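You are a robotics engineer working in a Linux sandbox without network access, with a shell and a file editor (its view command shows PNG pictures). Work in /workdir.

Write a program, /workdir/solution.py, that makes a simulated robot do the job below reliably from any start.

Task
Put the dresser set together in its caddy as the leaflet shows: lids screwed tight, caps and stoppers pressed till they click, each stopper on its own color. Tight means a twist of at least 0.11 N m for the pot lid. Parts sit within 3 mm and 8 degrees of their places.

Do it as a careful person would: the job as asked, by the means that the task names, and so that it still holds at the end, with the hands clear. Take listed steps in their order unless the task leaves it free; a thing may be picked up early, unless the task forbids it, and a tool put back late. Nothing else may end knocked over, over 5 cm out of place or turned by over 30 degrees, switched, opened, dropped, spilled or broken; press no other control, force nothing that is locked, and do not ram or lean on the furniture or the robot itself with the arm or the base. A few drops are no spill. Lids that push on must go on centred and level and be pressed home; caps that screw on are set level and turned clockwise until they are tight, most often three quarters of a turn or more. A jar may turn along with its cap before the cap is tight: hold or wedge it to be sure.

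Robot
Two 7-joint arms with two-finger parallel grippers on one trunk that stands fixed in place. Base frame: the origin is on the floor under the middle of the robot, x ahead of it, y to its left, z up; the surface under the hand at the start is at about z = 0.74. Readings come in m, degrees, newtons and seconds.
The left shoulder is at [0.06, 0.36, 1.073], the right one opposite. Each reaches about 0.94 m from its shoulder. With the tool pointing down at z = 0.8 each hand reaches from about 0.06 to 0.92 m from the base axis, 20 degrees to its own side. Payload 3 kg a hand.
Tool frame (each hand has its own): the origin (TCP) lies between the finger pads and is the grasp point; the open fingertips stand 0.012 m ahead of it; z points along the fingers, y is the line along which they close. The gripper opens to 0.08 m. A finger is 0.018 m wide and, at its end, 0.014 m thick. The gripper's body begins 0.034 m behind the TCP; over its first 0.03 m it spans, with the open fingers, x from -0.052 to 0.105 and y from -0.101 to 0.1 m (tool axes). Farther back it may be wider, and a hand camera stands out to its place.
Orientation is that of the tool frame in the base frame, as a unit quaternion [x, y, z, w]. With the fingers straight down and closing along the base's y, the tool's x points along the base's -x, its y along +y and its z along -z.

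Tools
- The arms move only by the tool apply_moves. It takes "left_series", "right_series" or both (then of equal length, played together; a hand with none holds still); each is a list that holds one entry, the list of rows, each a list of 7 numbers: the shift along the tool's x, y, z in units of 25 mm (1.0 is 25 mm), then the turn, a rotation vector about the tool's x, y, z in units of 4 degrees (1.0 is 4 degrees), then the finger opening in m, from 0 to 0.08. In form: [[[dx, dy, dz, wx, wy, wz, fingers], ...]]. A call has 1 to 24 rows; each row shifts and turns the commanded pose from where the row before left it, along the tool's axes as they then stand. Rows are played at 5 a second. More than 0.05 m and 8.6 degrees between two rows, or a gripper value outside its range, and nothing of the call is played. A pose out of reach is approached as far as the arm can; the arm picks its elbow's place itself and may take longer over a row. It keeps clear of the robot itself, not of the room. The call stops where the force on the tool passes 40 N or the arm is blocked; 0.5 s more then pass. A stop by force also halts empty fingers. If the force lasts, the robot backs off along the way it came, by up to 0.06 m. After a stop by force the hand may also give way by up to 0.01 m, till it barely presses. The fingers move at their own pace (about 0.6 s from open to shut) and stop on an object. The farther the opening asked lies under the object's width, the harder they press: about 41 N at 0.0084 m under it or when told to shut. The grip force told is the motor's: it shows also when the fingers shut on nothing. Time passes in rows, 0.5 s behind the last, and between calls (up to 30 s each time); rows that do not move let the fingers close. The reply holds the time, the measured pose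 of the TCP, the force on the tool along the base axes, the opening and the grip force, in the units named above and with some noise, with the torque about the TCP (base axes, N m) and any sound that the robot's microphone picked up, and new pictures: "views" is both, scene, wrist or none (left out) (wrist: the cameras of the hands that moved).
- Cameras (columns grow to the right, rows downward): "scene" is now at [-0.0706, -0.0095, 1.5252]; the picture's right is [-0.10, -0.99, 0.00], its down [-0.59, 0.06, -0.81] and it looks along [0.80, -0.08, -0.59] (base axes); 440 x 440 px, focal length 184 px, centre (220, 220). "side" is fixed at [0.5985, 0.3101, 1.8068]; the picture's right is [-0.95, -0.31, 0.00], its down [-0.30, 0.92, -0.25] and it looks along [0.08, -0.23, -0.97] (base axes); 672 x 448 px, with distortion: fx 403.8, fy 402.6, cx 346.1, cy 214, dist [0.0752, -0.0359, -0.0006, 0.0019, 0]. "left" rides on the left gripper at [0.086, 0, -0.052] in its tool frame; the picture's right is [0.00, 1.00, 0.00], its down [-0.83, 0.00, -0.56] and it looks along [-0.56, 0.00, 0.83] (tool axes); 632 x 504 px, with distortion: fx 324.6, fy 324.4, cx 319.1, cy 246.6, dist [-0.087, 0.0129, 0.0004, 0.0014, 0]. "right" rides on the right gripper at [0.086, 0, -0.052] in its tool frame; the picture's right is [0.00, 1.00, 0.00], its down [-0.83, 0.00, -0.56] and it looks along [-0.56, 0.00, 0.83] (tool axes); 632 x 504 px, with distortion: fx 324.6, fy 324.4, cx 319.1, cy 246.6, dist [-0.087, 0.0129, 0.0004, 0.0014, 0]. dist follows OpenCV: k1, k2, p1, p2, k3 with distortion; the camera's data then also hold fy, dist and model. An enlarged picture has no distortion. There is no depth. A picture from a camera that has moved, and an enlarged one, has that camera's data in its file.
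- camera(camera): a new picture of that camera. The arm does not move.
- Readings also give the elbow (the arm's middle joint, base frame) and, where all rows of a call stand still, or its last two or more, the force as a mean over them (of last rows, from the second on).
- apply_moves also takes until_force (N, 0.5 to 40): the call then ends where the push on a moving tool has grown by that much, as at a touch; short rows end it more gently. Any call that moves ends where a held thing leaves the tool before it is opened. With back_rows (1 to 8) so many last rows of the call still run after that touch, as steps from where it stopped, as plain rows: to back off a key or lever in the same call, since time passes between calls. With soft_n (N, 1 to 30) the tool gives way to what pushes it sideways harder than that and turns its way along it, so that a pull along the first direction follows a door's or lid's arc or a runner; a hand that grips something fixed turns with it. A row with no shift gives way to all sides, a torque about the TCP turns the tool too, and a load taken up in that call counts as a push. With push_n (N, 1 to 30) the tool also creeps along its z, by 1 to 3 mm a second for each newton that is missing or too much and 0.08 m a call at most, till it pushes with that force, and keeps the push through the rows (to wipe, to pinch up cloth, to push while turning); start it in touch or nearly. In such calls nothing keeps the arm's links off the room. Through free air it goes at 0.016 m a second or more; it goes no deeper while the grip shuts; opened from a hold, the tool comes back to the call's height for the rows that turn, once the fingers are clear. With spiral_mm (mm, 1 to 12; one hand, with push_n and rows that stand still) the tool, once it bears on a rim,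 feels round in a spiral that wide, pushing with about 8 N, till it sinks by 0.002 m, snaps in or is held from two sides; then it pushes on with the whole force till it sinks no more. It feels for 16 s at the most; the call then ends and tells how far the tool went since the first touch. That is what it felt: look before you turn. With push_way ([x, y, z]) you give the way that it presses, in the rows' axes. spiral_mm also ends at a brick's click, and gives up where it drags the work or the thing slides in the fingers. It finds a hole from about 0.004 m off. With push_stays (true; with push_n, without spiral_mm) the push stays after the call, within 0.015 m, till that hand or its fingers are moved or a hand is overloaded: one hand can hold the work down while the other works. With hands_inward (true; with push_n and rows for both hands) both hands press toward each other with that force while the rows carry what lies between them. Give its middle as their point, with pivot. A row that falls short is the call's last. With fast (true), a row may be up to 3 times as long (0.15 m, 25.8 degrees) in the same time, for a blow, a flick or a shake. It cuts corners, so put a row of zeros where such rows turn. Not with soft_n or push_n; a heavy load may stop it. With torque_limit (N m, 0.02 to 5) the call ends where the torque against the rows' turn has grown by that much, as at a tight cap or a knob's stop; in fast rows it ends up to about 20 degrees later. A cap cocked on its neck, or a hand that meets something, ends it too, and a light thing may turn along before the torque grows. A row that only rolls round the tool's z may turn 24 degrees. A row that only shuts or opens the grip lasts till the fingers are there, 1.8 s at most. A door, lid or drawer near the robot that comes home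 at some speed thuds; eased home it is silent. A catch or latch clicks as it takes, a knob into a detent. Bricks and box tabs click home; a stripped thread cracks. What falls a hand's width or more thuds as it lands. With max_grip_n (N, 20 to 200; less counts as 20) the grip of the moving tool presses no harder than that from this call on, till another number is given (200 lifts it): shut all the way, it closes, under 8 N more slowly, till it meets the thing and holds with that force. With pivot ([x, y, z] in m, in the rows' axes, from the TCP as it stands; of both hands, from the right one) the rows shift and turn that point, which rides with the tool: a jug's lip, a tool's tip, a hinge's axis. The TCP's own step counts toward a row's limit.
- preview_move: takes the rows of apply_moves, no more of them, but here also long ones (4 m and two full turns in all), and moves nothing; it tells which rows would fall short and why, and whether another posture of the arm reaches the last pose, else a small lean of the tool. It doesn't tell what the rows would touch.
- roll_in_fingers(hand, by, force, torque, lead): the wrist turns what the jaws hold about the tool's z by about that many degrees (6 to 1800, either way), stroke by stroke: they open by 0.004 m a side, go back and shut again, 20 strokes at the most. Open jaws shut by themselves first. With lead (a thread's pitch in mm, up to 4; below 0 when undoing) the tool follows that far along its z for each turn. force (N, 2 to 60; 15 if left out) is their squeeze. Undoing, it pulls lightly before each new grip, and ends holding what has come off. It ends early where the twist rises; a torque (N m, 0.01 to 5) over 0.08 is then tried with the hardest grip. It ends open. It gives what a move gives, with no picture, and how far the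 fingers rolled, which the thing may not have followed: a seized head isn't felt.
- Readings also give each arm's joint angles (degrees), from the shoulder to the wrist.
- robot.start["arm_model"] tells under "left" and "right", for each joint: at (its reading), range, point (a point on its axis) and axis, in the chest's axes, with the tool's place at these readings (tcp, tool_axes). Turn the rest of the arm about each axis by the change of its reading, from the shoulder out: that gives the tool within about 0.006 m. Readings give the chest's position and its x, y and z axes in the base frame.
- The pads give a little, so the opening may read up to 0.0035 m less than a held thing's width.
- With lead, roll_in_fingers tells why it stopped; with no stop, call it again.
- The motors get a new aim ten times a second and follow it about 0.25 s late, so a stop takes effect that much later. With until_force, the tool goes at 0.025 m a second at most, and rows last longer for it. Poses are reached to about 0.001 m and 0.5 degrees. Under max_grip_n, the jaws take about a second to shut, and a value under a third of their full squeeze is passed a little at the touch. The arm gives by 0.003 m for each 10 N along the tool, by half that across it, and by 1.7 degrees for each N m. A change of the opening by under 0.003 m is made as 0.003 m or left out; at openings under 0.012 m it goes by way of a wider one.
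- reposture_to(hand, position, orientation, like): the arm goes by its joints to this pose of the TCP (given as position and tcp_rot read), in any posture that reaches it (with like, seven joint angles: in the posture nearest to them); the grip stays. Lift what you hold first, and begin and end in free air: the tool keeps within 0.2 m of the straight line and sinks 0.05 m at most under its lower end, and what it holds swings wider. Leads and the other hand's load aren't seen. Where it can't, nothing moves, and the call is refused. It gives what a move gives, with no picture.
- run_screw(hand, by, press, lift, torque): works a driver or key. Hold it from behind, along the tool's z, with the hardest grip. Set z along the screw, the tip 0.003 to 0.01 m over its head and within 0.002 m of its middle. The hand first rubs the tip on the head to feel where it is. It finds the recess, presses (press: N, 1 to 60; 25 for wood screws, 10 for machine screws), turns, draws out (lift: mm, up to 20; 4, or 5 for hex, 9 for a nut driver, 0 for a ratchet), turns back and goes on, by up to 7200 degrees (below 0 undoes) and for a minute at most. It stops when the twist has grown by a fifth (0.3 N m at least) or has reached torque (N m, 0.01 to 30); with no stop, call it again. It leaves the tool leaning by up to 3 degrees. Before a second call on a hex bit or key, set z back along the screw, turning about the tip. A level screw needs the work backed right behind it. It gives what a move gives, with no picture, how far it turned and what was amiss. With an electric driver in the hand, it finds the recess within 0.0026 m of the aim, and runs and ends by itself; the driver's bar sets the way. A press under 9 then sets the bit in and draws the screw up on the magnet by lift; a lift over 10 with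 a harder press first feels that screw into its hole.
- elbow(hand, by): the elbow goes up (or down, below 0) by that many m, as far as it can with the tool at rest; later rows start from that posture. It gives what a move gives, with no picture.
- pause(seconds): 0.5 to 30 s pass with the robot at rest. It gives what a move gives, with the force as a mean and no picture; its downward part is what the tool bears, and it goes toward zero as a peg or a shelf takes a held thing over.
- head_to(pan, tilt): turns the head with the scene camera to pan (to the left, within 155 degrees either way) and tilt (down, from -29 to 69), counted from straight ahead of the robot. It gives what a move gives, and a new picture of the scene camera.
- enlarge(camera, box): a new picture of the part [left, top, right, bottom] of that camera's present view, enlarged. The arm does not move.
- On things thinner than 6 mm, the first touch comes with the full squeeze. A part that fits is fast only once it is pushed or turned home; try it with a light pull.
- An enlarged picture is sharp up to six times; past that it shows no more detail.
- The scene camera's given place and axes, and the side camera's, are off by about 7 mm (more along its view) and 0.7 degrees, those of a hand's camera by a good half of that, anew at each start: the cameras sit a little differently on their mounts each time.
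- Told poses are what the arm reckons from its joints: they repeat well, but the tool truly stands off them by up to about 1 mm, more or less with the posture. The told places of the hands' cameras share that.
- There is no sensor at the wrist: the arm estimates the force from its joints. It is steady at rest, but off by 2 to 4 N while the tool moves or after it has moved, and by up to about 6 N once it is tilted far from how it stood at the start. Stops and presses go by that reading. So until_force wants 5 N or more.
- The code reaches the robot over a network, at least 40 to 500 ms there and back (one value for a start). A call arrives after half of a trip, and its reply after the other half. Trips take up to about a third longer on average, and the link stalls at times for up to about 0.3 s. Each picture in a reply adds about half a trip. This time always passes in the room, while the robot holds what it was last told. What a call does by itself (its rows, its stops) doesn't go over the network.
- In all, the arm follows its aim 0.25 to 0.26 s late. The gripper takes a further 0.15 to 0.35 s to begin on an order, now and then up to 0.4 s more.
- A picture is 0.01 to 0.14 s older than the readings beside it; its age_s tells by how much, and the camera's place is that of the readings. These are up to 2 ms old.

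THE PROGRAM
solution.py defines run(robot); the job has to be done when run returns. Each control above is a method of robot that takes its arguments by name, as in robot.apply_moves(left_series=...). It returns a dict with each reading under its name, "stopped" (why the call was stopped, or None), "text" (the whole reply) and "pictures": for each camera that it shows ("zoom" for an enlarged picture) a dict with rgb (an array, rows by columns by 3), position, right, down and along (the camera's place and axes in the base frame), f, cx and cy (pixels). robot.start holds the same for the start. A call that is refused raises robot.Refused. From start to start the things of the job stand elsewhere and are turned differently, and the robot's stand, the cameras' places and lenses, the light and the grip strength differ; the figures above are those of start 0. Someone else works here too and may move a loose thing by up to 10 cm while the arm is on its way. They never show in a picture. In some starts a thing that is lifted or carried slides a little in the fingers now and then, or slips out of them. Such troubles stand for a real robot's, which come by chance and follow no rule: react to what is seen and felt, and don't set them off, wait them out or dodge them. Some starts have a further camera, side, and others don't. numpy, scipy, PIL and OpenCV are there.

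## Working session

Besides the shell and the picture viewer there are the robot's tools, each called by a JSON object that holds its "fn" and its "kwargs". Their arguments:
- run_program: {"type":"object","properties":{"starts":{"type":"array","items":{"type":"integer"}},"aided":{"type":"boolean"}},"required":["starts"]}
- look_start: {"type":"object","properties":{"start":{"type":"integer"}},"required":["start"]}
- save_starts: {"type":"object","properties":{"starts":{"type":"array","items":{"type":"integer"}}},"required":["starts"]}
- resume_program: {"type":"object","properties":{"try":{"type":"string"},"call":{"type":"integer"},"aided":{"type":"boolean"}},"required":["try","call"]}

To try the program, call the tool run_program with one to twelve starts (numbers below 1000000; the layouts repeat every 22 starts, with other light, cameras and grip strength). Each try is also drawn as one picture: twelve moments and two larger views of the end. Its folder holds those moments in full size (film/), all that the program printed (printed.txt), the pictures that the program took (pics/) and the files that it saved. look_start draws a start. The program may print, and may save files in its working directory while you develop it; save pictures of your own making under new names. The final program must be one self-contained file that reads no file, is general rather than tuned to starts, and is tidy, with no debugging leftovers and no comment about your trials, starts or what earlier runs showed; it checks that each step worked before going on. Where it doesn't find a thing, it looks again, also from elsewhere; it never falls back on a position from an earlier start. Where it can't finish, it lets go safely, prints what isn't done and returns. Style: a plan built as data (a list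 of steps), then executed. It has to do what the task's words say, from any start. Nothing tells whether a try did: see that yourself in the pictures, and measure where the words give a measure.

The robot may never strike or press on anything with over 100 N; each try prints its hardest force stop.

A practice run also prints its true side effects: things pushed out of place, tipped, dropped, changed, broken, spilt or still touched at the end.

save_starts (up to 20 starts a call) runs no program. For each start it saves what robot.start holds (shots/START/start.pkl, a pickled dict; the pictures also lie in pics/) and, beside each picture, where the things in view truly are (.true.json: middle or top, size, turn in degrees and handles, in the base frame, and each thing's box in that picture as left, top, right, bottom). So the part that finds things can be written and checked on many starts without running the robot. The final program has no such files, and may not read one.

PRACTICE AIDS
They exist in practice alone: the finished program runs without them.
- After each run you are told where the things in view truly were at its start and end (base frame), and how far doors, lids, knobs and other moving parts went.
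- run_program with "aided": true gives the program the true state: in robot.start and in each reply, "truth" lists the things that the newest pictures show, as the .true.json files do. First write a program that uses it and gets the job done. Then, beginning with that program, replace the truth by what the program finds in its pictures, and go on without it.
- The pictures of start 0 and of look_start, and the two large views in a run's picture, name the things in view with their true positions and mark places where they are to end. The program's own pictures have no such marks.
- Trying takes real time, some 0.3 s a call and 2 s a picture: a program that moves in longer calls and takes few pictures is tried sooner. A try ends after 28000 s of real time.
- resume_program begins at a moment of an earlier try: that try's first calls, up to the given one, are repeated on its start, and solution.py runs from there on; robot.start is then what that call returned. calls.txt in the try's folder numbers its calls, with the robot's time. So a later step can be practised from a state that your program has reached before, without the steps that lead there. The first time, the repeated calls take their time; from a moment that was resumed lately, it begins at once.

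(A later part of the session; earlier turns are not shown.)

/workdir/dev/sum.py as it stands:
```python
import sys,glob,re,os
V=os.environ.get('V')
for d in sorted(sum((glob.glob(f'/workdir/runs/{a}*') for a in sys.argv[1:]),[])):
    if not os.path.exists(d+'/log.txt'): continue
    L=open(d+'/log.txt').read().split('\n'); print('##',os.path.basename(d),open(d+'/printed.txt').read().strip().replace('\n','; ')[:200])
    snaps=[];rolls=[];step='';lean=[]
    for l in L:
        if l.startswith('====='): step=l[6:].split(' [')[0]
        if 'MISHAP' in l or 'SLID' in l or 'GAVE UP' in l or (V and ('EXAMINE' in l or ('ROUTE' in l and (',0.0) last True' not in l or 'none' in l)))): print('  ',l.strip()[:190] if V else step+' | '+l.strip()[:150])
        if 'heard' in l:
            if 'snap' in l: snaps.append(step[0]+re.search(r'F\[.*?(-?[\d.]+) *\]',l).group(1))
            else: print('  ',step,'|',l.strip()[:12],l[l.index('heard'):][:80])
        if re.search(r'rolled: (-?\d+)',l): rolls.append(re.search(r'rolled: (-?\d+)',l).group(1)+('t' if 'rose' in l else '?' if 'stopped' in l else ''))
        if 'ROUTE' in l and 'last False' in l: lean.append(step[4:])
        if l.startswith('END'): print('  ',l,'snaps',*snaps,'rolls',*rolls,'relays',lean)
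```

{"fn": "run_program", "kwargs": {"starts": [2], "aided": true}}

```text
start 2: the program ran to its end; ended at 1144 s after 344 calls; force stops 0; side effects: none; picture: runs/019_start2/film.png
truly, at the start (base frame, m): dresser caddy middle [0.749, -0.018, 0.764], turned -99.0 degrees; scent bottle middle [0.864, 0.18, 0.775], turned -109.0 degrees; scent bottle middle [0.895, 0.34, 0.775], turned -70.0 degrees; scent bottle middle [0.792, 0.214, 0.775], turned -61.0 degrees; cream pot middle [0.724, 0.226, 0.76], turned -107.0 degrees; open lipstick middle [0.674, -0.248, 0.773], turned -81.0 degrees; cream pot middle [0.743, 0.36, 0.76], turned -75.0 degrees; open lipstick middle [0.681, -0.292, 0.773], turned -81.0 degrees; bottle stopper middle [0.633, -0.372, 0.765], turned -81.0 degrees; bottle stopper middle [0.617, -0.273, 0.765], turned -81.0 degrees; bottle stopper middle [0.625, -0.323, 0.765], turned -81.0 degrees; pot lid middle [0.811, -0.275, 0.748], turned -87.0 degrees; lipstick cap middle [0.688, -0.335, 0.763], turned -81.0 degrees; pot lid middle [0.79, -0.373, 0.748], turned -124.0 degrees; lipstick cap middle [0.695, -0.379, 0.763], turned -81.0 degrees; stopper board middle [0.655, -0.318, 0.748], turned -81.0 degrees
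truly, at the end (base frame, m): dresser caddy middle [0.742, -0.024, 0.764], turned -99.0 degrees; scent bottle middle [0.864, 0.18, 0.775], turned -109.0 degrees; scent bottle middle [0.895, 0.34, 0.775], turned -70.0 degrees; scent bottle middle [0.792, 0.214, 0.775], turned -61.0 degrees; cream pot middle [0.691, -0.11, 0.768], turned -99.0 degrees; open lipstick middle [0.674, -0.248, 0.773], turned -81.0 degrees; cream pot middle [0.722, 0.073, 0.768], turned -100.0 degrees; open lipstick middle [0.681, -0.292, 0.773], turned -81.0 degrees; bottle stopper middle [0.633, -0.372, 0.765], turned -81.0 degrees; bottle stopper middle [0.617, -0.273, 0.765], turned -81.0 degrees; bottle stopper middle [0.625, -0.323, 0.765], turned -81.0 degrees; pot lid middle [0.722, 0.073, 0.791], turned -57.0 degrees; lipstick cap middle [0.688, -0.335, 0.763], turned -81.0 degrees; pot lid middle [0.79, -0.373, 0.748], turned -124.0 degrees; lipstick cap middle [0.695, -0.379, 0.763], turned -81.0 degrees; stopper board middle [0.655, -0.318, 0.748], turned -81.0 degrees
Stopped: the left lid is nowhere to be seen
Not done: set the left lid
Not done: screw the left lid
Not done: set the right lid
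Not done: screw the right lid
Not done: set the green bottle
Not done: set the blue bottle
Not done: set the pink bottle
Not done: set the green stopper
Not done: press the green stopper
Not done: set the blue stopper
Not done: press the blue stopper
Not done: set the pink stopper
Not done: press the pink stopper
Not done: set the left lipstick
Not done: set the right lipstick
Not done: set the left cap
Not done: press the left cap
Not done: set the right cap
Not done: press the right cap
```

```bash
cd /workdir && ls && V=1 python dev/sum.py 019 | cut -c1-220 | head -120
```

```text
dev
pics
runs
shots
solution.py
src
start0
view
## 019_start2 Stopped: the left lid is nowhere to be seen; Not done: set the left lid; Not done: screw the left lid; Not done: set the right lid; Not done: screw the right lid; Not done: set the green bottle; Not d
   MISHAP [36] v19 the left pot isn't in its place
   EXAMINE left pot v20 at (725.9,81.0,748.0|-9.2,0.0) -> (727.4,78.9,747.6|-9.7,0.0) seen 0.84 edges 0.78 paint 0.43 4.7s
   MISHAP [88] v37 the left lid isn't in its place
   EXAMINE left lid v38 at (724.6,74.8,783.2|35.7,0.0) -> (724.6,74.8,783.2|0.0,0.0) seen 0.00 edges 0.00 paint 0.00 0.7s
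   EXAMINE left lid v49 at (736.1,77.4,807.0|0.0,0.0) -> (736.1,77.4,807.0|0.0,0.0) seen 0.00 edges 0.00 paint 0.00 3.0s
   EXAMINE left lid v52 at (706.8,-357.2,769.3|0.0,0.0) -> (706.8,-357.2,769.3|0.0,0.0) seen 0.00 edges 0.00 paint 0.00 0.6s
   MISHAP [121] v54 the left lid is nowhere to be seen
   EXAMINE left lid v55 at (724.6,74.8,783.2|35.7,0.0) -> (724.6,74.8,783.2|0.0,0.0) seen 0.00 edges 0.00 paint 0.00 0.7s
   EXAMINE left lid v66 at (736.1,77.4,806.0|0.0,0.0) -> (736.1,77.4,806.0|0.0,0.0) seen 0.00 edges 0.00 paint 0.00 2.9s
   EXAMINE left lid v69 at (706.8,-357.6,769.7|0.0,0.0) -> (706.8,-357.6,769.7|0.0,0.0) seen 0.00 edges 0.00 paint 0.00 0.7s
   EXAMINE left lid v72 at (688.1,-234.6,768.0|0.0,0.0) -> (688.1,-234.6,768.0|0.0,0.0) seen 0.00 edges 0.00 paint 0.00 0.6s
   MISHAP [156] v74 the left lid is nowhere to be seen
   EXAMINE left lid v75 at (724.6,74.8,783.2|35.7,0.0) -> (724.6,74.8,783.2|0.0,0.0) seen 0.00 edges 0.00 paint 0.00 0.8s
   EXAMINE left lid v86 at (736.1,77.4,807.0|0.0,0.0) -> (736.1,77.4,807.0|0.0,0.0) seen 0.00 edges 0.00 paint 0.00 3.2s
   EXAMINE left lid v89 at (686.3,-233.6,766.1|0.0,0.0) -> (686.3,-233.6,766.1|0.0,0.0) seen 0.00 edges 0.00 paint 0.00 9.1s
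   EXAMINE left lid v92 at (701.5,-325.8,769.3|0.0,0.0) -> (701.5,-325.8,769.3|0.0,0.0) seen 0.00 edges 0.00 paint 0.00 6.5s
   MISHAP [193] v94 the left lid is nowhere to be seen
   EXAMINE left lid v95 at (724.6,74.8,783.2|35.7,0.0) -> (724.6,74.8,783.2|0.0,0.0) seen 0.00 edges 0.00 paint 0.00 0.7s
   EXAMINE left lid v106 at (735.6,76.7,806.8|0.0,0.0) -> (735.6,76.7,806.8|0.0,0.0) seen 0.00 edges 0.00 paint 0.00 2.9s
   EXAMINE left lid v109 at (686.1,-234.2,767.0|0.0,0.0) -> (686.1,-234.2,767.0|0.0,0.0) seen 0.00 edges 0.00 paint 0.00 2.8s
   EXAMINE left lid v112 at (707.2,-357.3,770.3|0.0,0.0) -> (707.2,-357.3,770.3|0.0,0.0) seen 0.00 edges 0.00 paint 0.00 0.7s
   MISHAP [230] v114 the left lid is nowhere to be seen
   EXAMINE left lid v115 at (724.6,74.8,783.2|35.7,0.0) -> (724.6,74.8,783.2|0.0,0.0) seen 0.00 edges 0.00 paint 0.00 0.9s
   EXAMINE left lid v126 at (736.1,77.4,807.0|0.0,0.0) -> (736.1,77.4,807.0|0.0,0.0) seen 0.00 edges 0.00 paint 0.00 3.0s
   EXAMINE left lid v129 at (686.7,-233.8,766.6|0.0,0.0) -> (686.7,-233.8,766.6|0.0,0.0) seen 0.00 edges 0.00 paint 0.00 2.9s
   EXAMINE left lid v132 at (707.0,-356.9,771.5|0.0,0.0) -> (707.0,-356.9,771.5|0.0,0.0) seen 0.00 edges 0.00 paint 0.00 0.7s
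   EXAMINE left lid v135 at (626.1,-255.1,774.0|0.0,0.0) -> (626.1,-255.1,774.0|0.0,0.0) seen 0.00 edges 0.00 paint 0.00 12.3s
   MISHAP [270] v137 the left lid is nowhere to be seen
   EXAMINE left lid v138 at (724.6,74.8,783.2|35.7,0.0) -> (724.6,74.8,783.2|0.0,0.0) seen 0.00 edges 0.00 paint 0.00 0.7s
   EXAMINE left lid v149 at (735.6,76.7,806.8|0.0,0.0) -> (735.6,76.7,806.8|0.0,0.0) seen 0.00 edges 0.00 paint 0.00 2.9s
   EXAMINE left lid v152 at (687.3,-234.1,765.5|0.0,0.0) -> (687.3,-234.1,765.5|0.0,0.0) seen 0.00 edges 0.00 paint 0.00 3.0s
   EXAMINE left lid v155 at (708.1,-359.1,768.0|0.0,0.0) -> (708.1,-359.1,768.0|0.0,0.0) seen 0.00 edges 0.00 paint 0.00 0.7s
   MISHAP [305] v157 the left lid is nowhere to be seen
   EXAMINE left lid v158 at (724.6,74.8,783.2|35.7,0.0) -> (724.6,74.8,783.2|0.0,0.0) seen 0.00 edges 0.00 paint 0.00 0.7s
   EXAMINE left lid v169 at (736.5,77.9,806.3|0.0,0.0) -> (736.5,77.9,806.3|0.0,0.0) seen 0.00 edges 0.00 paint 0.00 2.9s
   EXAMINE left lid v172 at (688.1,-236.7,764.4|0.0,0.0) -> (688.1,-236.7,764.4|0.0,0.0) seen 0.00 edges 0.00 paint 0.00 6.6s
   EXAMINE left lid v175 at (708.1,-359.1,768.0|0.0,0.0) -> (708.1,-359.1,768.0|0.0,0.0) seen 0.00 edges 0.00 paint 0.00 0.7s
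   MISHAP [341] v177 the left lid is nowhere to be seen
   END 344 calls 177 views t 1143.6 snaps rolls relays []
```

```bash
cd /workdir && wc -l src/* dev/* && cat src/00_head.py src/10_maths.py src/20_shapes.py src/25_kinds.py
```

```text
    18 src/00_head.py
    90 src/10_maths.py
   157 src/20_shapes.py
    63 src/25_kinds.py
   139 src/30_vision.py
   255 src/35_fitting.py
   198 src/40_arms.py
   390 src/50_bench.py
   161 src/60_grasps.py
   128 src/70_handling.py
   132 src/80_job.py
    39 dev/ba.py
    58 dev/ba2.py
    14 dev/ba3.py
    73 dev/base0.py
     9 dev/bias.py
     5 dev/build.py
    43 dev/col.py
     8 dev/crop.py
    31 dev/drops.py
     8 dev/ed.py
    15 dev/fits.py
    22 dev/geo0.py
    97 dev/hooks.py
    20 dev/lib.py
    30 dev/m.py
    13 dev/mont.py
     0 dev/mount_left.pkl
     0 dev/mount_right.pkl
     0 dev/mounts0.pkl
    14 dev/show.py
    15 dev/sum.py
    25 dev/t_any.py
     6 dev/t_cal.py
    20 dev/t_col.py
    23 dev/t_det.py
    20 dev/t_held.py
    17 dev/t_hull.py
    45 dev/t_model.py
    57 dev/t_plan.py
    35 dev/t_pres.py
    15 dev/tab.py
    37 dev/x1.py
    12 dev/x3.py
    11 dev/x4.py
     5 dev/x_survey.py
  2573 total
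"""Puts the dresser set together in its caddy, in the leaflet's order.

The hand cameras find the parts by colour and measure them by fitting their outlines. The job is
a list of steps (PLAN); each step is carried out, checked, and tried again if the check fails.
"""

import contextlib
import functools
import itertools
import math
import operator
from dataclasses import dataclass, replace

import cv2
import numpy as np
from scipy.optimize import least_squares
from scipy.spatial.transform import Rotation

# ----------------------------------------------------------------- geometry

MM = 0.001
UP = np.array([0.0, 0.0, 1.0])


def unit(v):
    return v / np.maximum(np.linalg.norm(v, axis=-1, keepdims=True), 1e-12)


def dot(a, b):
    return (a * b).sum(-1)


def grid(xs, ys, zs):
    return np.stack(np.meshgrid(xs, ys, zs, indexing="ij"), -1).reshape(-1, 3)


def frame(position=(0, 0, 0), rotation=None):
    """A 4 x 4 pose."""
    pose = np.eye(4)
    pose[:3, 3] = position
    if rotation is not None:
        pose[:3, :3] = rotation
    return pose


def turn(axis, degrees):
    return Rotation.from_euler(axis, degrees, degrees=True).as_matrix()


def upright(x, y, z, yaw=0.0):
    return frame((x, y, z), turn("z", yaw))


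def inverse(pose):
    back = pose[:3, :3].T
    return frame(-back @ pose[:3, 3], back)


def carry(pose, points):
    return np.asarray(points) @ pose[:3, :3].T + pose[:3, 3]


def shifted(pose, by):
    return frame(pose[:3, 3] + by, pose[:3, :3])


def raised(pose, by):
    return shifted(pose, UP * by)


def nudged(pose, step, pivot):
    """The pose shifted by step[:3] and turned by the rotation vector step[3:] about pivot."""
    rot = Rotation.from_rotvec(step[3:]).as_matrix()
    return frame(pivot + step[:3] + rot @ (pose[:3, 3] - pivot), rot @ pose[:3, :3])


def rotation_between(a, b):
    """Rotation vector (base axes, radians) that turns pose a into pose b."""
    return Rotation.from_matrix(b[:3, :3] @ a[:3, :3].T).as_rotvec()


def angle_between(a, b):
    return math.degrees(np.linalg.norm(rotation_between(a, b)))


def gap_between(a, b):
    return float(np.linalg.norm(a[:3, 3] - b[:3, 3]))


def offset_between(a, b):
    """Horizontal distance."""
    return float(np.linalg.norm(a[:2, 3] - b[:2, 3]))


def yaw_of(pose):
    return math.degrees(math.atan2(pose[1, 0], pose[0, 0]))


def lean_of(pose):
    return math.degrees(math.acos(np.clip(pose[2, 2], -1, 1)))


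def is_upright(pose):
    return lean_of(pose) < 5


def wrap(degrees, period=360.0):
    return (degrees + period / 2) % period - period / 2
# ------------------------------------------------------------------- shapes
# Sizes are given in mm, in the thing's own frame: origin under its middle, z up.
# Each solid tells its outline as seen from an eye (points and tangents) and
# the distance of points from its surface (negative inside).


def spaced(length, spacing):
    count = max(2, int(round(length / spacing)))
    return (np.arange(count) + 0.5) / count


def circle(radius, z, spacing, centre=(0.0, 0.0)):
    angle = 2 * np.pi * spaced(max(2 * np.pi * radius, 12 * spacing), spacing)
    out = np.stack([np.cos(angle), np.sin(angle), 0 * angle], 1)
    return out * radius + [centre[0], centre[1], z], np.cross(UP, out)


def line(a, b, spacing):
    a, b = np.asarray(a, float), np.asarray(b, float)
    points = a + spaced(np.linalg.norm(b - a), spacing)[:, None] * (b - a)
    return points, np.tile(unit(b - a), (len(points), 1))


class Turned:
    """A solid of revolution. profile: (radius, z) from bottom to top; rings: its visible circles."""

    def __init__(self, profile, rings=()):
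        self.profile = np.array(profile, float) * MM
        self.rings = np.array(rings, float).reshape(-1, 2) * MM
        (_, low), (_, high) = self.profile[0], self.profile[-1]
        self.loop = np.vstack([[0, low], self.profile, [0, high]])
        wide = self.profile[:, 0].max()
        self.low, self.high = np.array([-wide, -wide, low]), np.array([wide, wide, high])

    def outline(self, eye, spacing):
        pieces = [circle(r, z, spacing) for r, z in self.rings]
        steps = np.diff(self.loop, axis=0)
        normals = unit(np.stack([steps[:, 1], -steps[:, 0]], 1))
        away, bearing = math.hypot(eye[0], eye[1]), math.atan2(eye[1], eye[0])
        for k, (r, z) in enumerate(self.profile):
            if len(self.rings) and np.abs(self.rings - (r, z)).sum(1).min() < 1e-6:
                continue
            points, tangents = circle(r, z, spacing)
            out, view = unit(points * [1, 1, 0]), eye - points
            faces = [nr * np.sum(out * view, 1) + nz * view[:, 2] for nr, nz in normals[k:k + 2]]
            edge = faces[0] * faces[1] < 0
            pieces.append((points[edge], tangents[edge]))
        for (r0, z0), (r1, z1), (nr, nz) in zip(self.profile, self.profile[1:], normals[1:]):
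            cosine = (r0 - nz * (eye[2] - z0) / max(nr, 1e-6)) / max(away, 1e-6)
            if nr > 0.05 and abs(cosine) < 1 and z1 - z0 > 1.5 * MM:
                for angle in (bearing + math.acos(cosine), bearing - math.acos(cosine)):
                    c, s = math.cos(angle), math.sin(angle)
                    pieces.append(line((r0 * c, r0 * s, z0), (r1 * c, r1 * s, z1), spacing))
        return pieces

    def distance(self, points):
        flat = np.stack([np.hypot(points[..., 0], points[..., 1]), points[..., 2]], -1)
        nearest = np.full(flat.shape[:-1], np.inf)
        for a, b in zip(self.loop, self.loop[1:]):
            share = np.clip((flat - a) @ (b - a) / max((b - a) @ (b - a), 1e-18), 0, 1)
            nearest = np.minimum(nearest, np.linalg.norm(flat - a - share[..., None] * (b - a), axis=-1))
        wall = np.interp(flat[..., 1], self.profile[:, 1], self.profile[:, 0], left=-1, right=-1)
        return np.where(flat[..., 0] < wall, -nearest, nearest)

    def skin(self, spacing):
        loop = np.vstack([line((*a, 0), (*b, 0), spacing)[0][:, :2] for a, b in zip(self.loop, self.loop[1:])])
        return np.vstack([circle(r, z, spacing)[0] for r, z in np.vstack([loop, self.profile])])


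class Block:
    """A box between two corners, its edges rounded; holes: (x, y, width, depth) or (x, y, diameter) in its top."""

    def __init__(self, low, high, rounding=0.0, holes=(), drawn=True):
        self.low, self.high = np.array(low, float) * MM, np.array(high, float) * MM
        self.middle, self.rounding = (self.low + self.high) / 2, rounding * MM
        self.core = (self.high - self.low) / 2 - self.rounding
        self.holes, self.drawn = [np.array(hole, float) * MM for hole in holes], drawn

    def outline(self, eye, spacing):
        pieces, axes = [], np.eye(3)
        for k, si, sj in itertools.product(range(3), (-1, 1), (-1, 1)) if self.drawn else ():
            ni, nj = si * axes[(k + 1) % 3], sj * axes[(k + 2) % 3]
            mid = self.middle + (ni + nj) * self.core
            view = (eye - mid) * (1 - axes[k])
            sees = (view @ ni > self.rounding, view @ nj > self.rounding)
            if sees[0] != sees[1] or (all(sees) and not self.rounding):
                side = unit(np.cross(axes[k], view))
                mid = mid + self.rounding * side * np.sign(side @ (ni + nj))
                pieces.append(line(mid - axes[k] * self.core, mid + axes[k] * self.core, spacing))
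        for x, y, *size in self.holes:
            if len(size) == 1:
                pieces.append(circle(size[0] / 2, self.high[2], spacing / 2, (x, y)))
                continue
            corners = [(x + i * size[0] / 2, y + j * size[1] / 2, self.high[2])
                       for i, j in ((-1, -1), (1, -1), (1, 1), (-1, 1), (-1, -1))]
            pieces += [line(a, b, spacing / 2) for a, b in zip(corners, corners[1:])]
        return pieces

    def distance(self, points):
        out = np.abs(points - self.middle) - self.core
        return np.linalg.norm(np.maximum(out, 0), axis=-1) + np.minimum(out.max(-1), 0) - self.rounding

    def skin(self, spacing):
        points = grid(*(np.linspace(a, b, 2 + int((b - a) / spacing)) for a, b in zip(self.low, self.high)))
        points = points[(np.isclose(points, self.low) | np.isclose(points, self.high)).any(1)]
        inner = np.clip(points, self.middle - self.core, self.middle + self.core)
        return inner + self.rounding * unit(points - inner) if self.rounding else points


class Shape:
    """Solids that make up one thing; core is the middle of the first."""

    def __init__(self, *solids):
        self.solids = solids
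        self.low = np.min([s.low for s in solids], 0)
        self.high = np.max([s.high for s in solids], 0)
        self.middle, self.height = (self.low + self.high) / 2, self.high[2]
        self.size = float(np.linalg.norm(self.high - self.low))
        self.core = (solids[0].low + solids[0].high) / 2

    def distance(self, points):
        return np.min([s.distance(points) for s in self.solids], 0)

    def skin(self):
        return np.vstack([s.skin(max(5 * MM, self.size / 40)) for s in self.solids])

    def heart(self):
        """Points well inside the first solid, where the thing's colour must show."""
        body = self.solids[0]
        points = self.core + (body.high - body.low) * grid(*[np.linspace(-0.38, 0.38, 5)] * 3)
        return points[body.distance(points) < -1.2 * MM]

    def hides(self, points, eye, margin):
        """Which points (own frame) this shape, grown by margin, hides from the eye."""
        hidden, ray = np.zeros(len(points), bool), eye - points
        ray = np.where(np.abs(ray) < 1e-9, 1e-9, ray)
        for solid in self.solids:
            ends = np.stack([(solid.low - margin - points) / ray, (solid.high + margin - points) / ray])
            enter, leave = np.maximum(ends.min(0).max(1), 0), np.minimum(ends.max(0).min(1), 1)
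            met = np.flatnonzero((enter < leave) & ~hidden)
            if len(met):
                along = enter[met, None] + (leave - enter)[met, None] * spaced(12, 1)
                probes = points[met, None] + along[..., None] * ray[met, None]
                hidden[met] = (solid.distance(probes) < margin).any(1)
        return hidden

    def outline(self, eye, spacing):
        pieces = [piece for s in self.solids for piece in s.outline(eye, spacing)]
        points, tangents = (np.vstack(part) for part in zip(*pieces))
        shown = ~self.hides(points, eye, -0.08 * MM)
        return points[shown], tangents[shown]


def lowest(shape, pose):
    return (shape.skin @ pose[2, :3]).min() + pose[2, 3]
# -------------------------------------------------------------- the set's parts


@dataclass(frozen=True)
class Kind:
    """paint: colour of the shape's first solid; period: the turn that leaves it the same, 0 if round;
    grips: heights (mm) at which the fingers may take it."""
    shape: Shape
    paint: str
    period: float = 0
    grips: tuple = ()

    @property
    def large(self):
        return self.shape.size > 0.15


def bottle(body):
    return Shape(body, Turned([(9.5, 55.7), (9.5, 71)], rings=[(9.5, 55.7), (9.5, 71)]))


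TABLE = 0.74
POCKETS = {"left pot": (-92, -36, 46, 46), "right pot": (92, -36, 46, 46),
           "green": (85, 33, 52, 30), "blue": (0, 33, 43.8), "pink": (-85, 33, 40, 40),
           "left lipstick": (-22, -36, 20.6), "right lipstick": (22, -36, 20.6)}

CADDY = Kind(Shape(Block((-135, -75, 3), (135, 75, 23), holes=POCKETS.values()),
                   Block((-130, 66, 43), (130, 72, 48), 2, drawn=False),
                   Block((-130, 66, 23), (-124, 72, 48), 2, drawn=False),
                   Block((124, 66, 23), (130, 72, 48), 2, drawn=False)), "red wood", 360)
BOARD = Kind(Shape(Block((-90, -55, 0), (90, 55, 16))), "pale wood", 180)
POT = Kind(Shape(Block((-22, -22, 0), (22, 22, 30), 4.1),
                 Turned([(17.4, 30), (17.4, 38.8), (16.2, 40)], rings=[(13, 40)])), "white", 90, (28,))
LID = Kind(Shape(Turned([(21.45, 0), (21.45, 15.2), (17, 16.5), (1, 17)], rings=[(21.45, 15.2), (18, 0)])),
           "gold", 0, (15, 16.5, 18))
BOTTLES = {"green": Kind(bottle(Block((-25, -14, 0), (25, 14, 55.7), 4.3)), "green", 180, (45, 72)),
           "pink": Kind(bottle(Block((-19, -19, 0), (19, 19, 55.7), 4.3)), "pink", 90, (45, 72)),
           "blue": Kind(bottle(Turned([(19, 0), (20.9, 1.5), (20.9, 47.6), (18.2, 53.7), (9.5, 55.7)])),
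                        "blue", 0, (44, 72))}
STOPPER = Shape(Turned([(7, 15), (10.8, 19.8), (10.8, 30), (8.4, 36.5), (1.5, 39.7)]),
                Turned([(3.6, 0), (4.8, 2), (4.8, 11), (8.9, 11), (8.9, 15)]))
STOPPERS = {colour: Kind(STOPPER, colour, 0, (27, 30)) for colour in BOTTLES}
LIPSTICK = Kind(Shape(Turned([(8.45, 0), (9.45, 1), (9.45, 28.1)]),
                      Turned([(7.35, 28.1), (7.35, 42.6), (6.2, 44.7), (5.75, 44.7), (5.75, 52.9), (2, 59)],
                             rings=[(7.35, 28.1), (5.75, 44.7)])), "gold", 0, (29,))
CAP = Kind(Shape(Turned([(10.45, 0), (10.45, 37), (1, 38)], rings=[(10.45, 37)])), "black", 0, (29,))
LEAFLET = Kind(Shape(Block((-210, 0, 0), (210, 6, 304))), "white", 360)
LEAFLET_LEAN = turn("x", -29)

# Where the small parts are handed out on the board (mm).
BOARD_PLACES = {"pink stopper": (50, -30, 5), "green stopper": (0, -30, 5), "blue stopper": (-50, -30, 5),
                "left lipstick": (-66, 30, 4), "right lipstick": (-22, 30, 4),
                "left cap": (22, 30, 4), "right cap": (66, 30, 4)}

# Log brightness, log red/green and log blue/green against the table: (middle, spread).
PAINTS = {"red wood": ((-0.9, 0.53, -0.28), (0.95, 0.22, 0.2)),
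          "pale wood": ((-0.1, 0.15, -0.34), (0.45, 0.11, 0.16)),
          "white": ((0.48, -0.02, -0.01), (0.33, 0.1, 0.1)),
          "black": ((-1.8, 0.1, -0.1), (1.1, 0.35, 0.5)),
          "gold": ((-0.3, 0.21, -1.05), (0.75, 0.18, 0.5)),
          "pink": ((-0.05, 0.35, 0.1), (0.75, 0.24, 0.13)),
          "green": ((-0.3, -0.37, -0.25), (0.85, 0.24, 0.22)),
          "blue": ((-0.2, -0.28, 0.34), (0.8, 0.21, 0.23))}
```

```bash
cd /workdir && cat src/30_vision.py src/35_fitting.py
```

```text
# ------------------------------------------------------------------- vision


class View:
    """One picture of a hand's camera (its axes: x right, y down, z along the view)."""

    def __init__(self, picture, tool, mount, fingers, grey=None):
        self.rgb = picture["rgb"]
        self.tool, self.pose, self.fingers = tool, tool @ mount, fingers
        self.focal = np.array([picture["f"], picture.get("fy", picture["f"])])
        self.centre = np.array([picture["cx"], picture["cy"]]) - 0.5
        self.dist = np.array(picture.get("dist", np.zeros(5)), float)
        self.size = np.array(self.rgb.shape[1::-1])
        self.grey = self.table_colour() if grey is None else grey
        self.paint, self.blanked = functools.cache(self.likeness), np.zeros(self.rgb.shape[:2], np.uint8)

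    def table_colour(self):
        """The commonest colour at the table's level round the middle of the view."""
        middle = self.on_plane([self.centre], TABLE)[0]
        points = middle + grid(np.linspace(-0.2, 0.2, 25), np.linspace(-0.3, 0.3, 35), [0])
        colours = self.sample(self.rgb, self.pixels(points[self.unscreened(points)])).astype(np.float32) + 1
        tint = np.ptp(np.log(colours), axis=1)
        return np.median(colours[tint < np.percentile(tint, 25) + 0.1], axis=0)

    def hues(self):
        """Log brightness, red/green and blue/green against the table."""
        rgb = (cv2.GaussianBlur(self.rgb.astype(np.float32), (0, 0), 1.2) + 1) / self.grey
        return np.log(np.dstack([rgb.mean(2), rgb[..., 0] / rgb[..., 1], rgb[..., 2] / rgb[..., 1]]))

    def likeness(self, paint):
        """How well each pixel matches a paint, from 0 to 1."""
        middle, spread = np.array(PAINTS[paint], np.float32)
        return 1 / (1 + (((self.hues - middle) / spread) ** 2).sum(2) ** 3) * (1 - self.blanked)

    def blank(self, solids):
        """Leaves the colour of these (solid, pose) out of account."""
        for solid, pose in solids:
            pixels = self.pixels(carry(pose, solid.skin(np.linalg.norm(solid.high - solid.low) / 10)))
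            if self.shows(pixels).any():
                border = cv2.convexHull(np.clip(pixels, -4000, 4000).round().astype(np.int32))
                cv2.polylines(cv2.fillConvexPoly(self.blanked, border, 1), [border], True, 1, 5)
        self.paint.cache_clear()

    def slopes(self):
        """The picture's edges as (xx, xy, yy) products of its gradient."""
        level = 64 / np.sqrt(self.tones[..., :1] + 0.03)
        gx, gy = (level * cv2.Sobel(self.tones, -1, *way) / 8 for way in ((1, 0), (0, 1)))
        return np.dstack([(gx * gx).sum(2), (gx * gy).sum(2), (gy * gy).sum(2)])

    def tones(self):
        """Smoothed brightness and two colour contrasts, in linear light so that blur doesn't move an edge."""
        mix = np.array([[0.33, 0.34, 0.33], [1.0, -1.0, 0.0], [0.45, 0.45, -0.9]], np.float32)
        return cv2.GaussianBlur((self.rgb.astype(np.float32) / 128) ** 2 @ mix.T, (0, 0), 0.9)

    def pixels(self, points):
        local = carry(inverse(self.pose), points)
        x, y = np.moveaxis(local[..., :2] / np.maximum(local[..., 2:], 1e-3), -1, 0)
        k1, k2, p1, p2, _ = self.dist
        r2 = np.minimum(x * x + y * y, 3.0)
        grow = 1 + k1 * r2 + k2 * r2 * r2
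        bent = (x * grow + 2 * p1 * x * y + p2 * (r2 + 2 * x * x), y * grow + p1 * (r2 + 2 * y * y) + 2 * p2 * x * y)
        return np.stack(bent, -1) * self.focal + self.centre

    def on_plane(self, pixels, z):
        """Where the rays of these pixels meet the level z."""
        matrix = np.array([[self.focal[0], 0, self.centre[0]], [0, self.focal[1], self.centre[1]], [0, 0, 1]])
        flat = cv2.undistortPoints(np.array(pixels, float).reshape(-1, 1, 2), matrix, self.dist)[:, 0]
        rays = np.c_[flat, np.ones(len(flat))] @ self.pose[:3, :3].T
        return self.pose[:3, 3] + rays * ((z - self.pose[2, 3]) / np.minimum(rays[:, 2:], -1e-3))

    def shows(self, pixels, border=3):
        return ((pixels > border) & (pixels < self.size - 1 - border)).all(-1)

    def scale(self, point):
        """Pixels a metre at this point."""
        return self.focal[0] / max(carry(inverse(self.pose), point)[2], 0.03)

    def sample(self, image, pixels):
        where = pixels.reshape(len(pixels), -1, 2).astype(np.float32)
        values = cv2.remap(image, where, None, cv2.INTER_LINEAR, borderMode=cv2.BORDER_REPLICATE)
        return values.reshape(pixels.shape[:-1] + image.shape[2:])

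    def unscreened(self, points, others=()):
        """Which points are in the picture and hidden neither by the fingers nor by others: (shape, pose)."""
        free = self.shows(self.pixels(points))
        for shape, pose in [(self.fingers, self.tool), *others]:
            back = inverse(pose)
            free[free] = ~shape.hides(carry(back, points[free]), carry(back, self.pose[:3, 3]), 1.0 * MM)
        return free


class Outline:
    """The edges that a shape at a pose should show in a view."""

    def __init__(self, view, shape, pose, others=(), samples=60):
        self.view = view
        scale = view.scale(carry(pose, shape.middle))
        spacing = max(2.0 / scale, shape.size / samples)
        points, tangents = shape.outline(carry(inverse(pose), view.pose[:3, 3]), spacing)
        self.total = len(points)
        free = view.unscreened(carry(pose, points), others)
        self.local = points[free]
        self.points = carry(pose, self.local)
        self.pixels = view.pixels(self.points)
        self.along = unit(view.pixels(self.points + 1e-4 * tangents[free] @ pose[:3, :3].T) - self.pixels)
        self.across = self.along[:, ::-1] * [1, -1]
        moves = (view.pixels(self.points[:, None] + 1e-5 * np.eye(3)) - self.pixels[:, None]) / 1e-5
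        self.gain = np.einsum("nkp,np->nk", moves, self.across)

    def __len__(self):
        return len(self.points)

    def motion(self, pivot):
        """Pixels that each edge moves across itself for a shift and a turn about pivot."""
        return np.hstack([self.gain, np.cross(self.points - pivot, self.gain)])

    def contrast(self, reach):
        """Edge strength across the outline, in half-pixel steps from -reach to reach."""
        steps = np.arange(-2 * reach - 1, 2 * reach + 2) / 2
        spots = (self.pixels[:, None, None] + steps[None, :, None, None] * self.across[:, None, None]
                 + np.array([-1.5, 0, 1.5])[None, None, :, None] * self.along[:, None, None])
        tones = self.view.sample(self.view.tones, spots).mean(2)
        level = np.sqrt(tones[..., 0].mean(1, keepdims=True) + 0.03)
        return 64 * np.linalg.norm(tones[:, 2:] - tones[:, :-2], axis=-1) / level

    def matches(self, reach):
        """Offset (pixels) of the likeliest edge from each point, and a weight for it."""
        whole = int(math.ceil(reach)) + 1
        strength = self.contrast(whole)
        before, here, after = strength[:, :-2], strength[:, 1:-1], strength[:, 2:]
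        steps = np.arange(-2 * whole + 1, 2 * whole) / 2
        merit = np.where((here >= before) & (here > after), here, 0) * np.exp(-(steps / reach) ** 2)
        rows, best = np.arange(len(merit)), merit.argmax(1)
        a, b, c = before[rows, best], here[rows, best], after[rows, best]
        offset = steps[best] + 0.25 * np.clip((a - c) / np.minimum(a - 2 * b + c, -1e-6), -2, 2)
        return offset, np.where(merit[rows, best] > 0, np.clip((b - 1.2) / 3.0, 0, 1), 0)
# ------------------------------------------------------------------ fitting


@dataclass(frozen=True)
class Fit:
    """A fitted pose, with the shares of its outline that are in view and that lie on edges, the share
    of its body that has the right colour, and the number of outline points in view."""
    pose: np.ndarray
    seen: float = 0.0
    edges: float = 0.0
    paint: float = 0.0
    points: int = 0

    @property
    def merit(self):
        return self.edges + 0.5 * self.paint if self.seen > 0.12 else 0.0

    @property
    def evidence(self):
        """Among fits to the same pictures, this is greatest for the one that explains the most."""
        return self.points * (self.edges + 0.25 * self.paint - 0.55) if self.points else -np.inf

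    @property
    def good(self):
        return self.merit > 0 and self.edges > 0.62 - 0.2 * self.paint

    @property
    def sure(self):
        return self.good and self.merit > 0.85 and self.seen > 0.3


def slack(shifts, turns, axes=np.eye(3)):
    """Columns: the usual error of a pose along (mm) and about (degrees) each of the axes."""
    return np.kron(np.eye(2), axes) * np.r_[np.multiply(shifts, MM), np.radians(turns)]


def robust_step(rows, offsets, weights, taken, width):
    """Gauss-Newton step for unknowns of unit spread, of which `taken` is used up; far edges count little."""
    step = np.zeros(rows.shape[1])
    for scale in (2 * width, width, width):
        trust = weights / (1 + ((offsets - rows @ step) / scale) ** 2) ** 2
        step = np.linalg.solve(rows.T * trust @ rows + np.eye(len(step)), rows.T @ (trust * offsets) - taken)
    return step


def paint_at(view, kind, pose, others, shifts=np.zeros((1, 3))):
    points = carry(pose, kind.shape.heart)
    points = points[view.unscreened(points, others)]
    if len(points) < 5:
        return np.zeros(len(shifts))
    return view.sample(view.paint(kind.paint), view.pixels(points + shifts[:, None])).mean(1)


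def search(views, kind, poses, shifts, others):
    """Each of these poses moved by the shift that suits the pictures best; the best suited first."""
    def suits(view, pose):
        outline = Outline(view, kind.shape, pose, others, samples=25)
        if len(outline) < 8:
            return np.zeros(len(shifts))
        xx, xy, yy = np.moveaxis(view.sample(view.slopes, view.pixels(outline.points + shifts[:, None])), -1, 0)
        nx, ny = outline.across.T
        across = np.sqrt(np.abs(xx * nx * nx + 2 * xy * nx * ny + yy * ny * ny))
        along = np.sqrt(np.abs(xx + yy - across * across))
        return ((across - along) / (across + along + 3)).mean(1) + 0.5 * paint_at(view, kind, pose, others, shifts)

    scores = np.array([sum(suits(view, pose) for view in views) for pose in poses])
    return [shifted(poses[k], shifts[scores[k].argmax()]) for k in np.argsort(-scores.max(1))]


def refine(views, kind, guess, freedom, others=(), reach=5.0):
    """Fits the outline to the pictures' edges, from a guess that is within `reach` pixels."""
    pose, pivot, taken = guess, carry(guess, kind.shape.middle), np.zeros(freedom.shape[1])
    for pixels in np.geomspace(reach, 1.8, 4):
        outlines = [Outline(view, kind.shape, pose, others) for view in views]
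        shown = [outline for outline in outlines if len(outline) >= 12]
        if not shown:
            return Fit(guess)
        offsets, weights = np.hstack([outline.matches(pixels) for outline in shown])
        rows = np.vstack([outline.motion(pivot) for outline in shown]) @ freedom
        step = robust_step(rows, offsets, weights, taken, 0.45 * pixels)
        taken += step
        pose = nudged(guess, freedom @ taken, pivot)
    tolerance = 0.8 + 0.15 * MM * views[0].scale(pivot)
    edges = np.mean((np.abs(offsets - rows @ step) < tolerance) & (weights > 0.1))
    paint = np.mean([paint_at(outline.view, kind, pose, others)[0] for outline in shown])
    return Fit(pose, len(rows) / sum(outline.total for outline in outlines), edges, paint, len(rows))


def best_fit(fits):
    return max(fits, key=lambda fit: fit.merit)


def strongest(fits):
    return sorted(fits, key=lambda fit: -fit.evidence)


def spun(pose, degrees, pivot=None):
    """The pose turned about the upright through pivot."""
    return nudged(pose, np.r_[0, 0, 0, 0, 0, math.radians(degrees)], pose[:3, 3] if pivot is None else pivot)


def fit_resting(view, kind, guess, others, shift, yaw, lift=0.0):
    """Fits a thing that rests on a level face, within `shift` m and `yaw` degrees of the guess;
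    `lift` is how uncertain (mm) that face's height is."""
    pivot = carry(guess, kind.shape.middle)
    step = max(2.0 / view.scale(pivot), shift / 10)
    if kind.period == 0 and abs(guess[2, 2]) > 0.999:
        yaw = 0
    ticks = np.linspace(-shift, shift, 1 + 2 * math.ceil(shift / step))
    yaws = np.linspace(-yaw, yaw, 1 + 2 * math.ceil(yaw / math.degrees(3 * step / kind.shape.size)))
    levels = np.array([-1.5, 0, 1.5] if lift > 3 else [0]) * lift * MM
    found = search([view], kind, [spun(guess, a, pivot) for a in yaws], grid(ticks, ticks, levels), others)[0]
    freedom, reach = slack((5, 5, lift), (0, 0, 8 if yaw else 0)), max(4.0, 1.5 * step * view.scale(pivot))
    return best_fit(refine([view], kind, pose, freedom, others, reach) for pose in (found, guess))


def fit_held(view, kind, grip):
    """Fits a thing between the fingers. One picture tells its depth poorly, so it is taken to sit
    as it was gripped, or else to have slid along its own axis, unless another seat suits the picture far better."""
    guess, axes = view.tool @ grip, view.tool[:3, :3]
    firm = slack((0.2, 0.3, 3), (0.3, 0.3, 0.3), np.c_[np.cross(axes[:, 1], guess[:3, 2]), axes[:, 1], guess[:3, 2]])
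    fit = refine([view], kind, guess, firm, reach=6.0)
    if fit.edges < 0.7:
        slides = np.arange(-24, 12, 0.5)[:, None] * MM * guess[:3, 2]
        fit = best_fit([fit, refine([view], kind, search([view], kind, [guess], slides, ())[0], firm)])
    if fit.edges < 0.8:
        swings = [nudged(guess, np.r_[0, 0, 0, axes[:, 1] * math.radians(a)], view.tool[:3, 3])
                  for a in range(-24, 25, 4)]
        slides = grid(np.arange(-14, 15), [0], np.arange(-16, 25)) * MM @ axes.T
        loose = best_fit(refine([view], kind, pose, slack((3, 0.3, 3), (0.3, 3, 0.3), axes))
                         for pose in (fit.pose, search([view], kind, swings, slides, ())[0]))
        if not fit.good or loose.edges > fit.edges + 0.15:
            return loose
    return fit


def spots(view, kind, others, count=4):
    """The poses on the table whose colour best suggests the thing, standing upright."""
    middle, radius = view.on_plane([view.centre], TABLE)[0], 0.4
    body, centre = kind.shape.solids[0].skin(kind.shape.size / 12), kind.shape.core
    cell = np.ptp(body, axis=0)[:2].max() / 18
    ticks = np.arange(-radius - 14 * cell, radius + 14 * cell, cell)
    points = grid(middle[0] + ticks, middle[1] + ticks, [TABLE + centre[2]]).reshape(len(ticks), len(ticks), 3)
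    pixels = view.pixels(points)
    shown = view.shows(pixels).astype(np.float32)
    plan = view.sample(view.paint(kind.paint), pixels) * shown
    gap = 1 + round(0.3 * np.ptp(body[:, 2]) / cell)
    yaws = np.arange(0, 180, 7.5) if np.ptp(np.ptp(body, axis=0)[:2]) > 2 * cell else [0.0]
    scores = []
    for yaw in yaws:
        inside = np.zeros((2 * (16 + gap) + 1,) * 2, np.uint8)
        corners = ((body - centre) @ turn("z", yaw).T)[:, 1::-1] / cell + 16 + gap
        cv2.fillConvexPoly(inside, cv2.convexHull(np.round(corners).astype(np.int32)), 1)
        ring = cv2.dilate(inside, None, iterations=gap + 2) - cv2.dilate(inside, None, iterations=gap)
        inner, outer = (cv2.filter2D(plan, -1, k / k.sum())
                        / np.maximum(cv2.filter2D(shown, -1, k / k.sum()), 0.7) for k in (inside, ring))
        scores.append(inner - outer)
    score = np.max(scores, 0) * (np.linalg.norm(points[..., :2] - middle[:2], axis=-1) < radius)
    peaks = np.argwhere((score == cv2.dilate(score, np.ones((9, 9)))) & (score > 0.18))
    peaks = peaks[view.unscreened(points[tuple(peaks.T)], others)]
    peaks = sorted(map(tuple, peaks), key=lambda at: -score[at])[:count]
    return [upright(*points[at][:2], TABLE, yaws[np.argmax(scores, 0)[at]]) for at in peaks]


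def find(view, kind, others=(), lift=0.0):
    """Good fits of the thing standing upright on the table; the best first."""
    sweep, turns = (8, range(0, kind.period, 180)) if kind.large else (45, range(0, kind.period or 90, 90))
    fits = [best_fit(fit_resting(view, kind, spun(guess, a), others, 14 * MM, sweep, lift) for a in turns)
            for guess in spots(view, kind, others)]
    return sorted((fit for fit in fits if fit.edges > 0.6 and fit.seen > 0.45 and fit.paint > 0.25),
                  key=lambda fit: -fit.merit)


def blobs(views, kind, middle, radius, others):
    """Points within radius of middle at which all the views that see them show the thing's colour; the likeliest first."""
    ticks = np.arange(-radius, radius, 5 * MM)
    points = grid(middle[0] + ticks, middle[1] + ticks, TABLE + np.arange(8, 70, 5) * MM)
    body = kind.shape.solids[0]
    thickness, votes = (body.high - body.low).min(), []
    for view in views:
        paint = cv2.GaussianBlur(view.paint(kind.paint), (0, 0), 0.25 * thickness * view.scale(middle))
        votes.append(view.sample(paint, view.pixels(points.reshape(len(ticks), -1, 3))).ravel())
    likely = np.sort(votes, 0)[-2] > 0.1
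    points, votes = points[likely], np.array(votes)[:, likely]
    if not len(points):
        return []
    voting = np.array([view.unscreened(points, others) for view in views])
    count = voting.sum(0)
    score = np.exp((np.log(votes + 0.02) * voting).sum(0) / np.maximum(count, 1)) * np.minimum(count - 1, 1.5)
    found = []
    while score.max() > 0.15 and len(found) < 4:
        near = np.linalg.norm(points - points[score.argmax()], axis=1)
        core = (near < 0.6 * kind.shape.size) & (score > 0.8 * score.max())
        found.append(points[core].mean(0))
        score[near < 0.7 * kind.shape.size] = 0
    return found


def level_attitudes(kind):
    """The ways, but for a turn about the upright, in which a thing can rest on a level face:
    standing, upside down, and lying on its sides."""
    sides = [turn("y", 90) @ turn("z", roll) for roll in range(0, kind.period or 90, 90)]
    return [np.eye(3), turn("y", 180), *sides]


def fit_anyhow(views, kind, point, others):
    """Fits a thing whose coloured part is at about this point, whichever way it lies."""
    core, free = kind.shape.core, slack((5, 5, 5), (12, 12, 12))
    level = [turn("z", yaw) @ attitude for attitude in level_attitudes(kind)
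             for yaw in range(0, 360 if abs(attitude[2, 2]) < 0.5 else kind.period or 1, 10)]
    leaning = [turn("z", yaw) @ turn("y", lean) @ turn("z", roll) for lean in (18, 36, 54, 72, 108, 126, 144, 162)
               for yaw in 360 * spaced(math.sin(math.radians(lean)), 0.05) for roll in range(0, kind.period or 1, 30)]
    ticks, fit = np.linspace(-9, 9, 7) * MM, Fit(frame(point - core))
    for rotations, heights in ((level, np.linspace(-16, 16, 9) * MM), (leaning, ticks)):
        poses = search(views, kind, [frame(point - each @ core, each) for each in rotations], grid(ticks, ticks, heights), others)
        rough = strongest(refine(views, kind, pose, free, others, 7.0) for pose in poses[:12])[:3]
        flip = frame(2 * core, turn("x", 180))
        guesses = [each.pose for each in rough] + [each.pose @ flip for each in rough]
        fit = strongest([fit] + [refine(views, kind, pose, free, others, 4.0) for pose in guesses])[0]
        if fit.edges > 0.75:
            break
    return fit


def tidied(kind, pose):
    """A freely fitted pose, put right where it is nearly level or nearly on the table.
    A round thing is also rolled so that its y axis is level."""
    pivot = carry(pose, kind.shape.middle)
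    rotation = pose[:3, :3]
    if not kind.period:
        rotation = turn("z", math.degrees(math.atan2(pose[1, 2], pose[0, 2]))) @ turn("y", lean_of(pose))
    steepest = np.abs(rotation[2]).argmax()
    leveller = Rotation.align_vectors([UP * np.sign(rotation[2, steepest])], [rotation[:, steepest]])[0]
    if leveller.magnitude() < math.radians(8):
        rotation = leveller.as_matrix() @ rotation
    pose = frame(pivot - rotation @ kind.shape.middle, rotation)
    above = lowest(kind.shape, pose) - TABLE
    return raised(pose, -above) if above < 2.5 * MM else pose


def find_leaflet(views, caddy):
    """The leaflet's front sheet somewhere behind the caddy: white within its borders and not round them."""
    inside = np.vstack([grid((-195, 195), [0], range(15, 300, 40)), grid(range(-195, 200, 30), [0], (10, 30))]) * MM
    around = np.vstack([grid((-230, 230), [0], range(15, 300, 40)), grid(range(-195, 200, 30), [0], (-12, -30))]) * MM
    shifts = caddy[:3, 3] + grid(np.arange(0.06, 0.36, 0.008), np.arange(-0.3, 0.3, 0.012), [0])
    whites = [cv2.GaussianBlur(view.paint("white"), (0, 0), 2.5) for view in views]
    best, top = None, 0.15
    for yaw in range(-130, -49, 3):
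        rotation, score = turn("z", yaw) @ LEAFLET_LEAN, 0
        for (view, white), (points, sign) in itertools.product(zip(views, whites), ((inside, 1), (around, -1))):
            pixels = view.pixels(points @ rotation.T + shifts[:, None])
            score += sign * (view.sample(white, pixels) * view.shows(pixels)).mean(1) / len(views)
        if score.max() > top:
            best, top = frame(shifts[score.argmax()], rotation), score.max()
    return best
```

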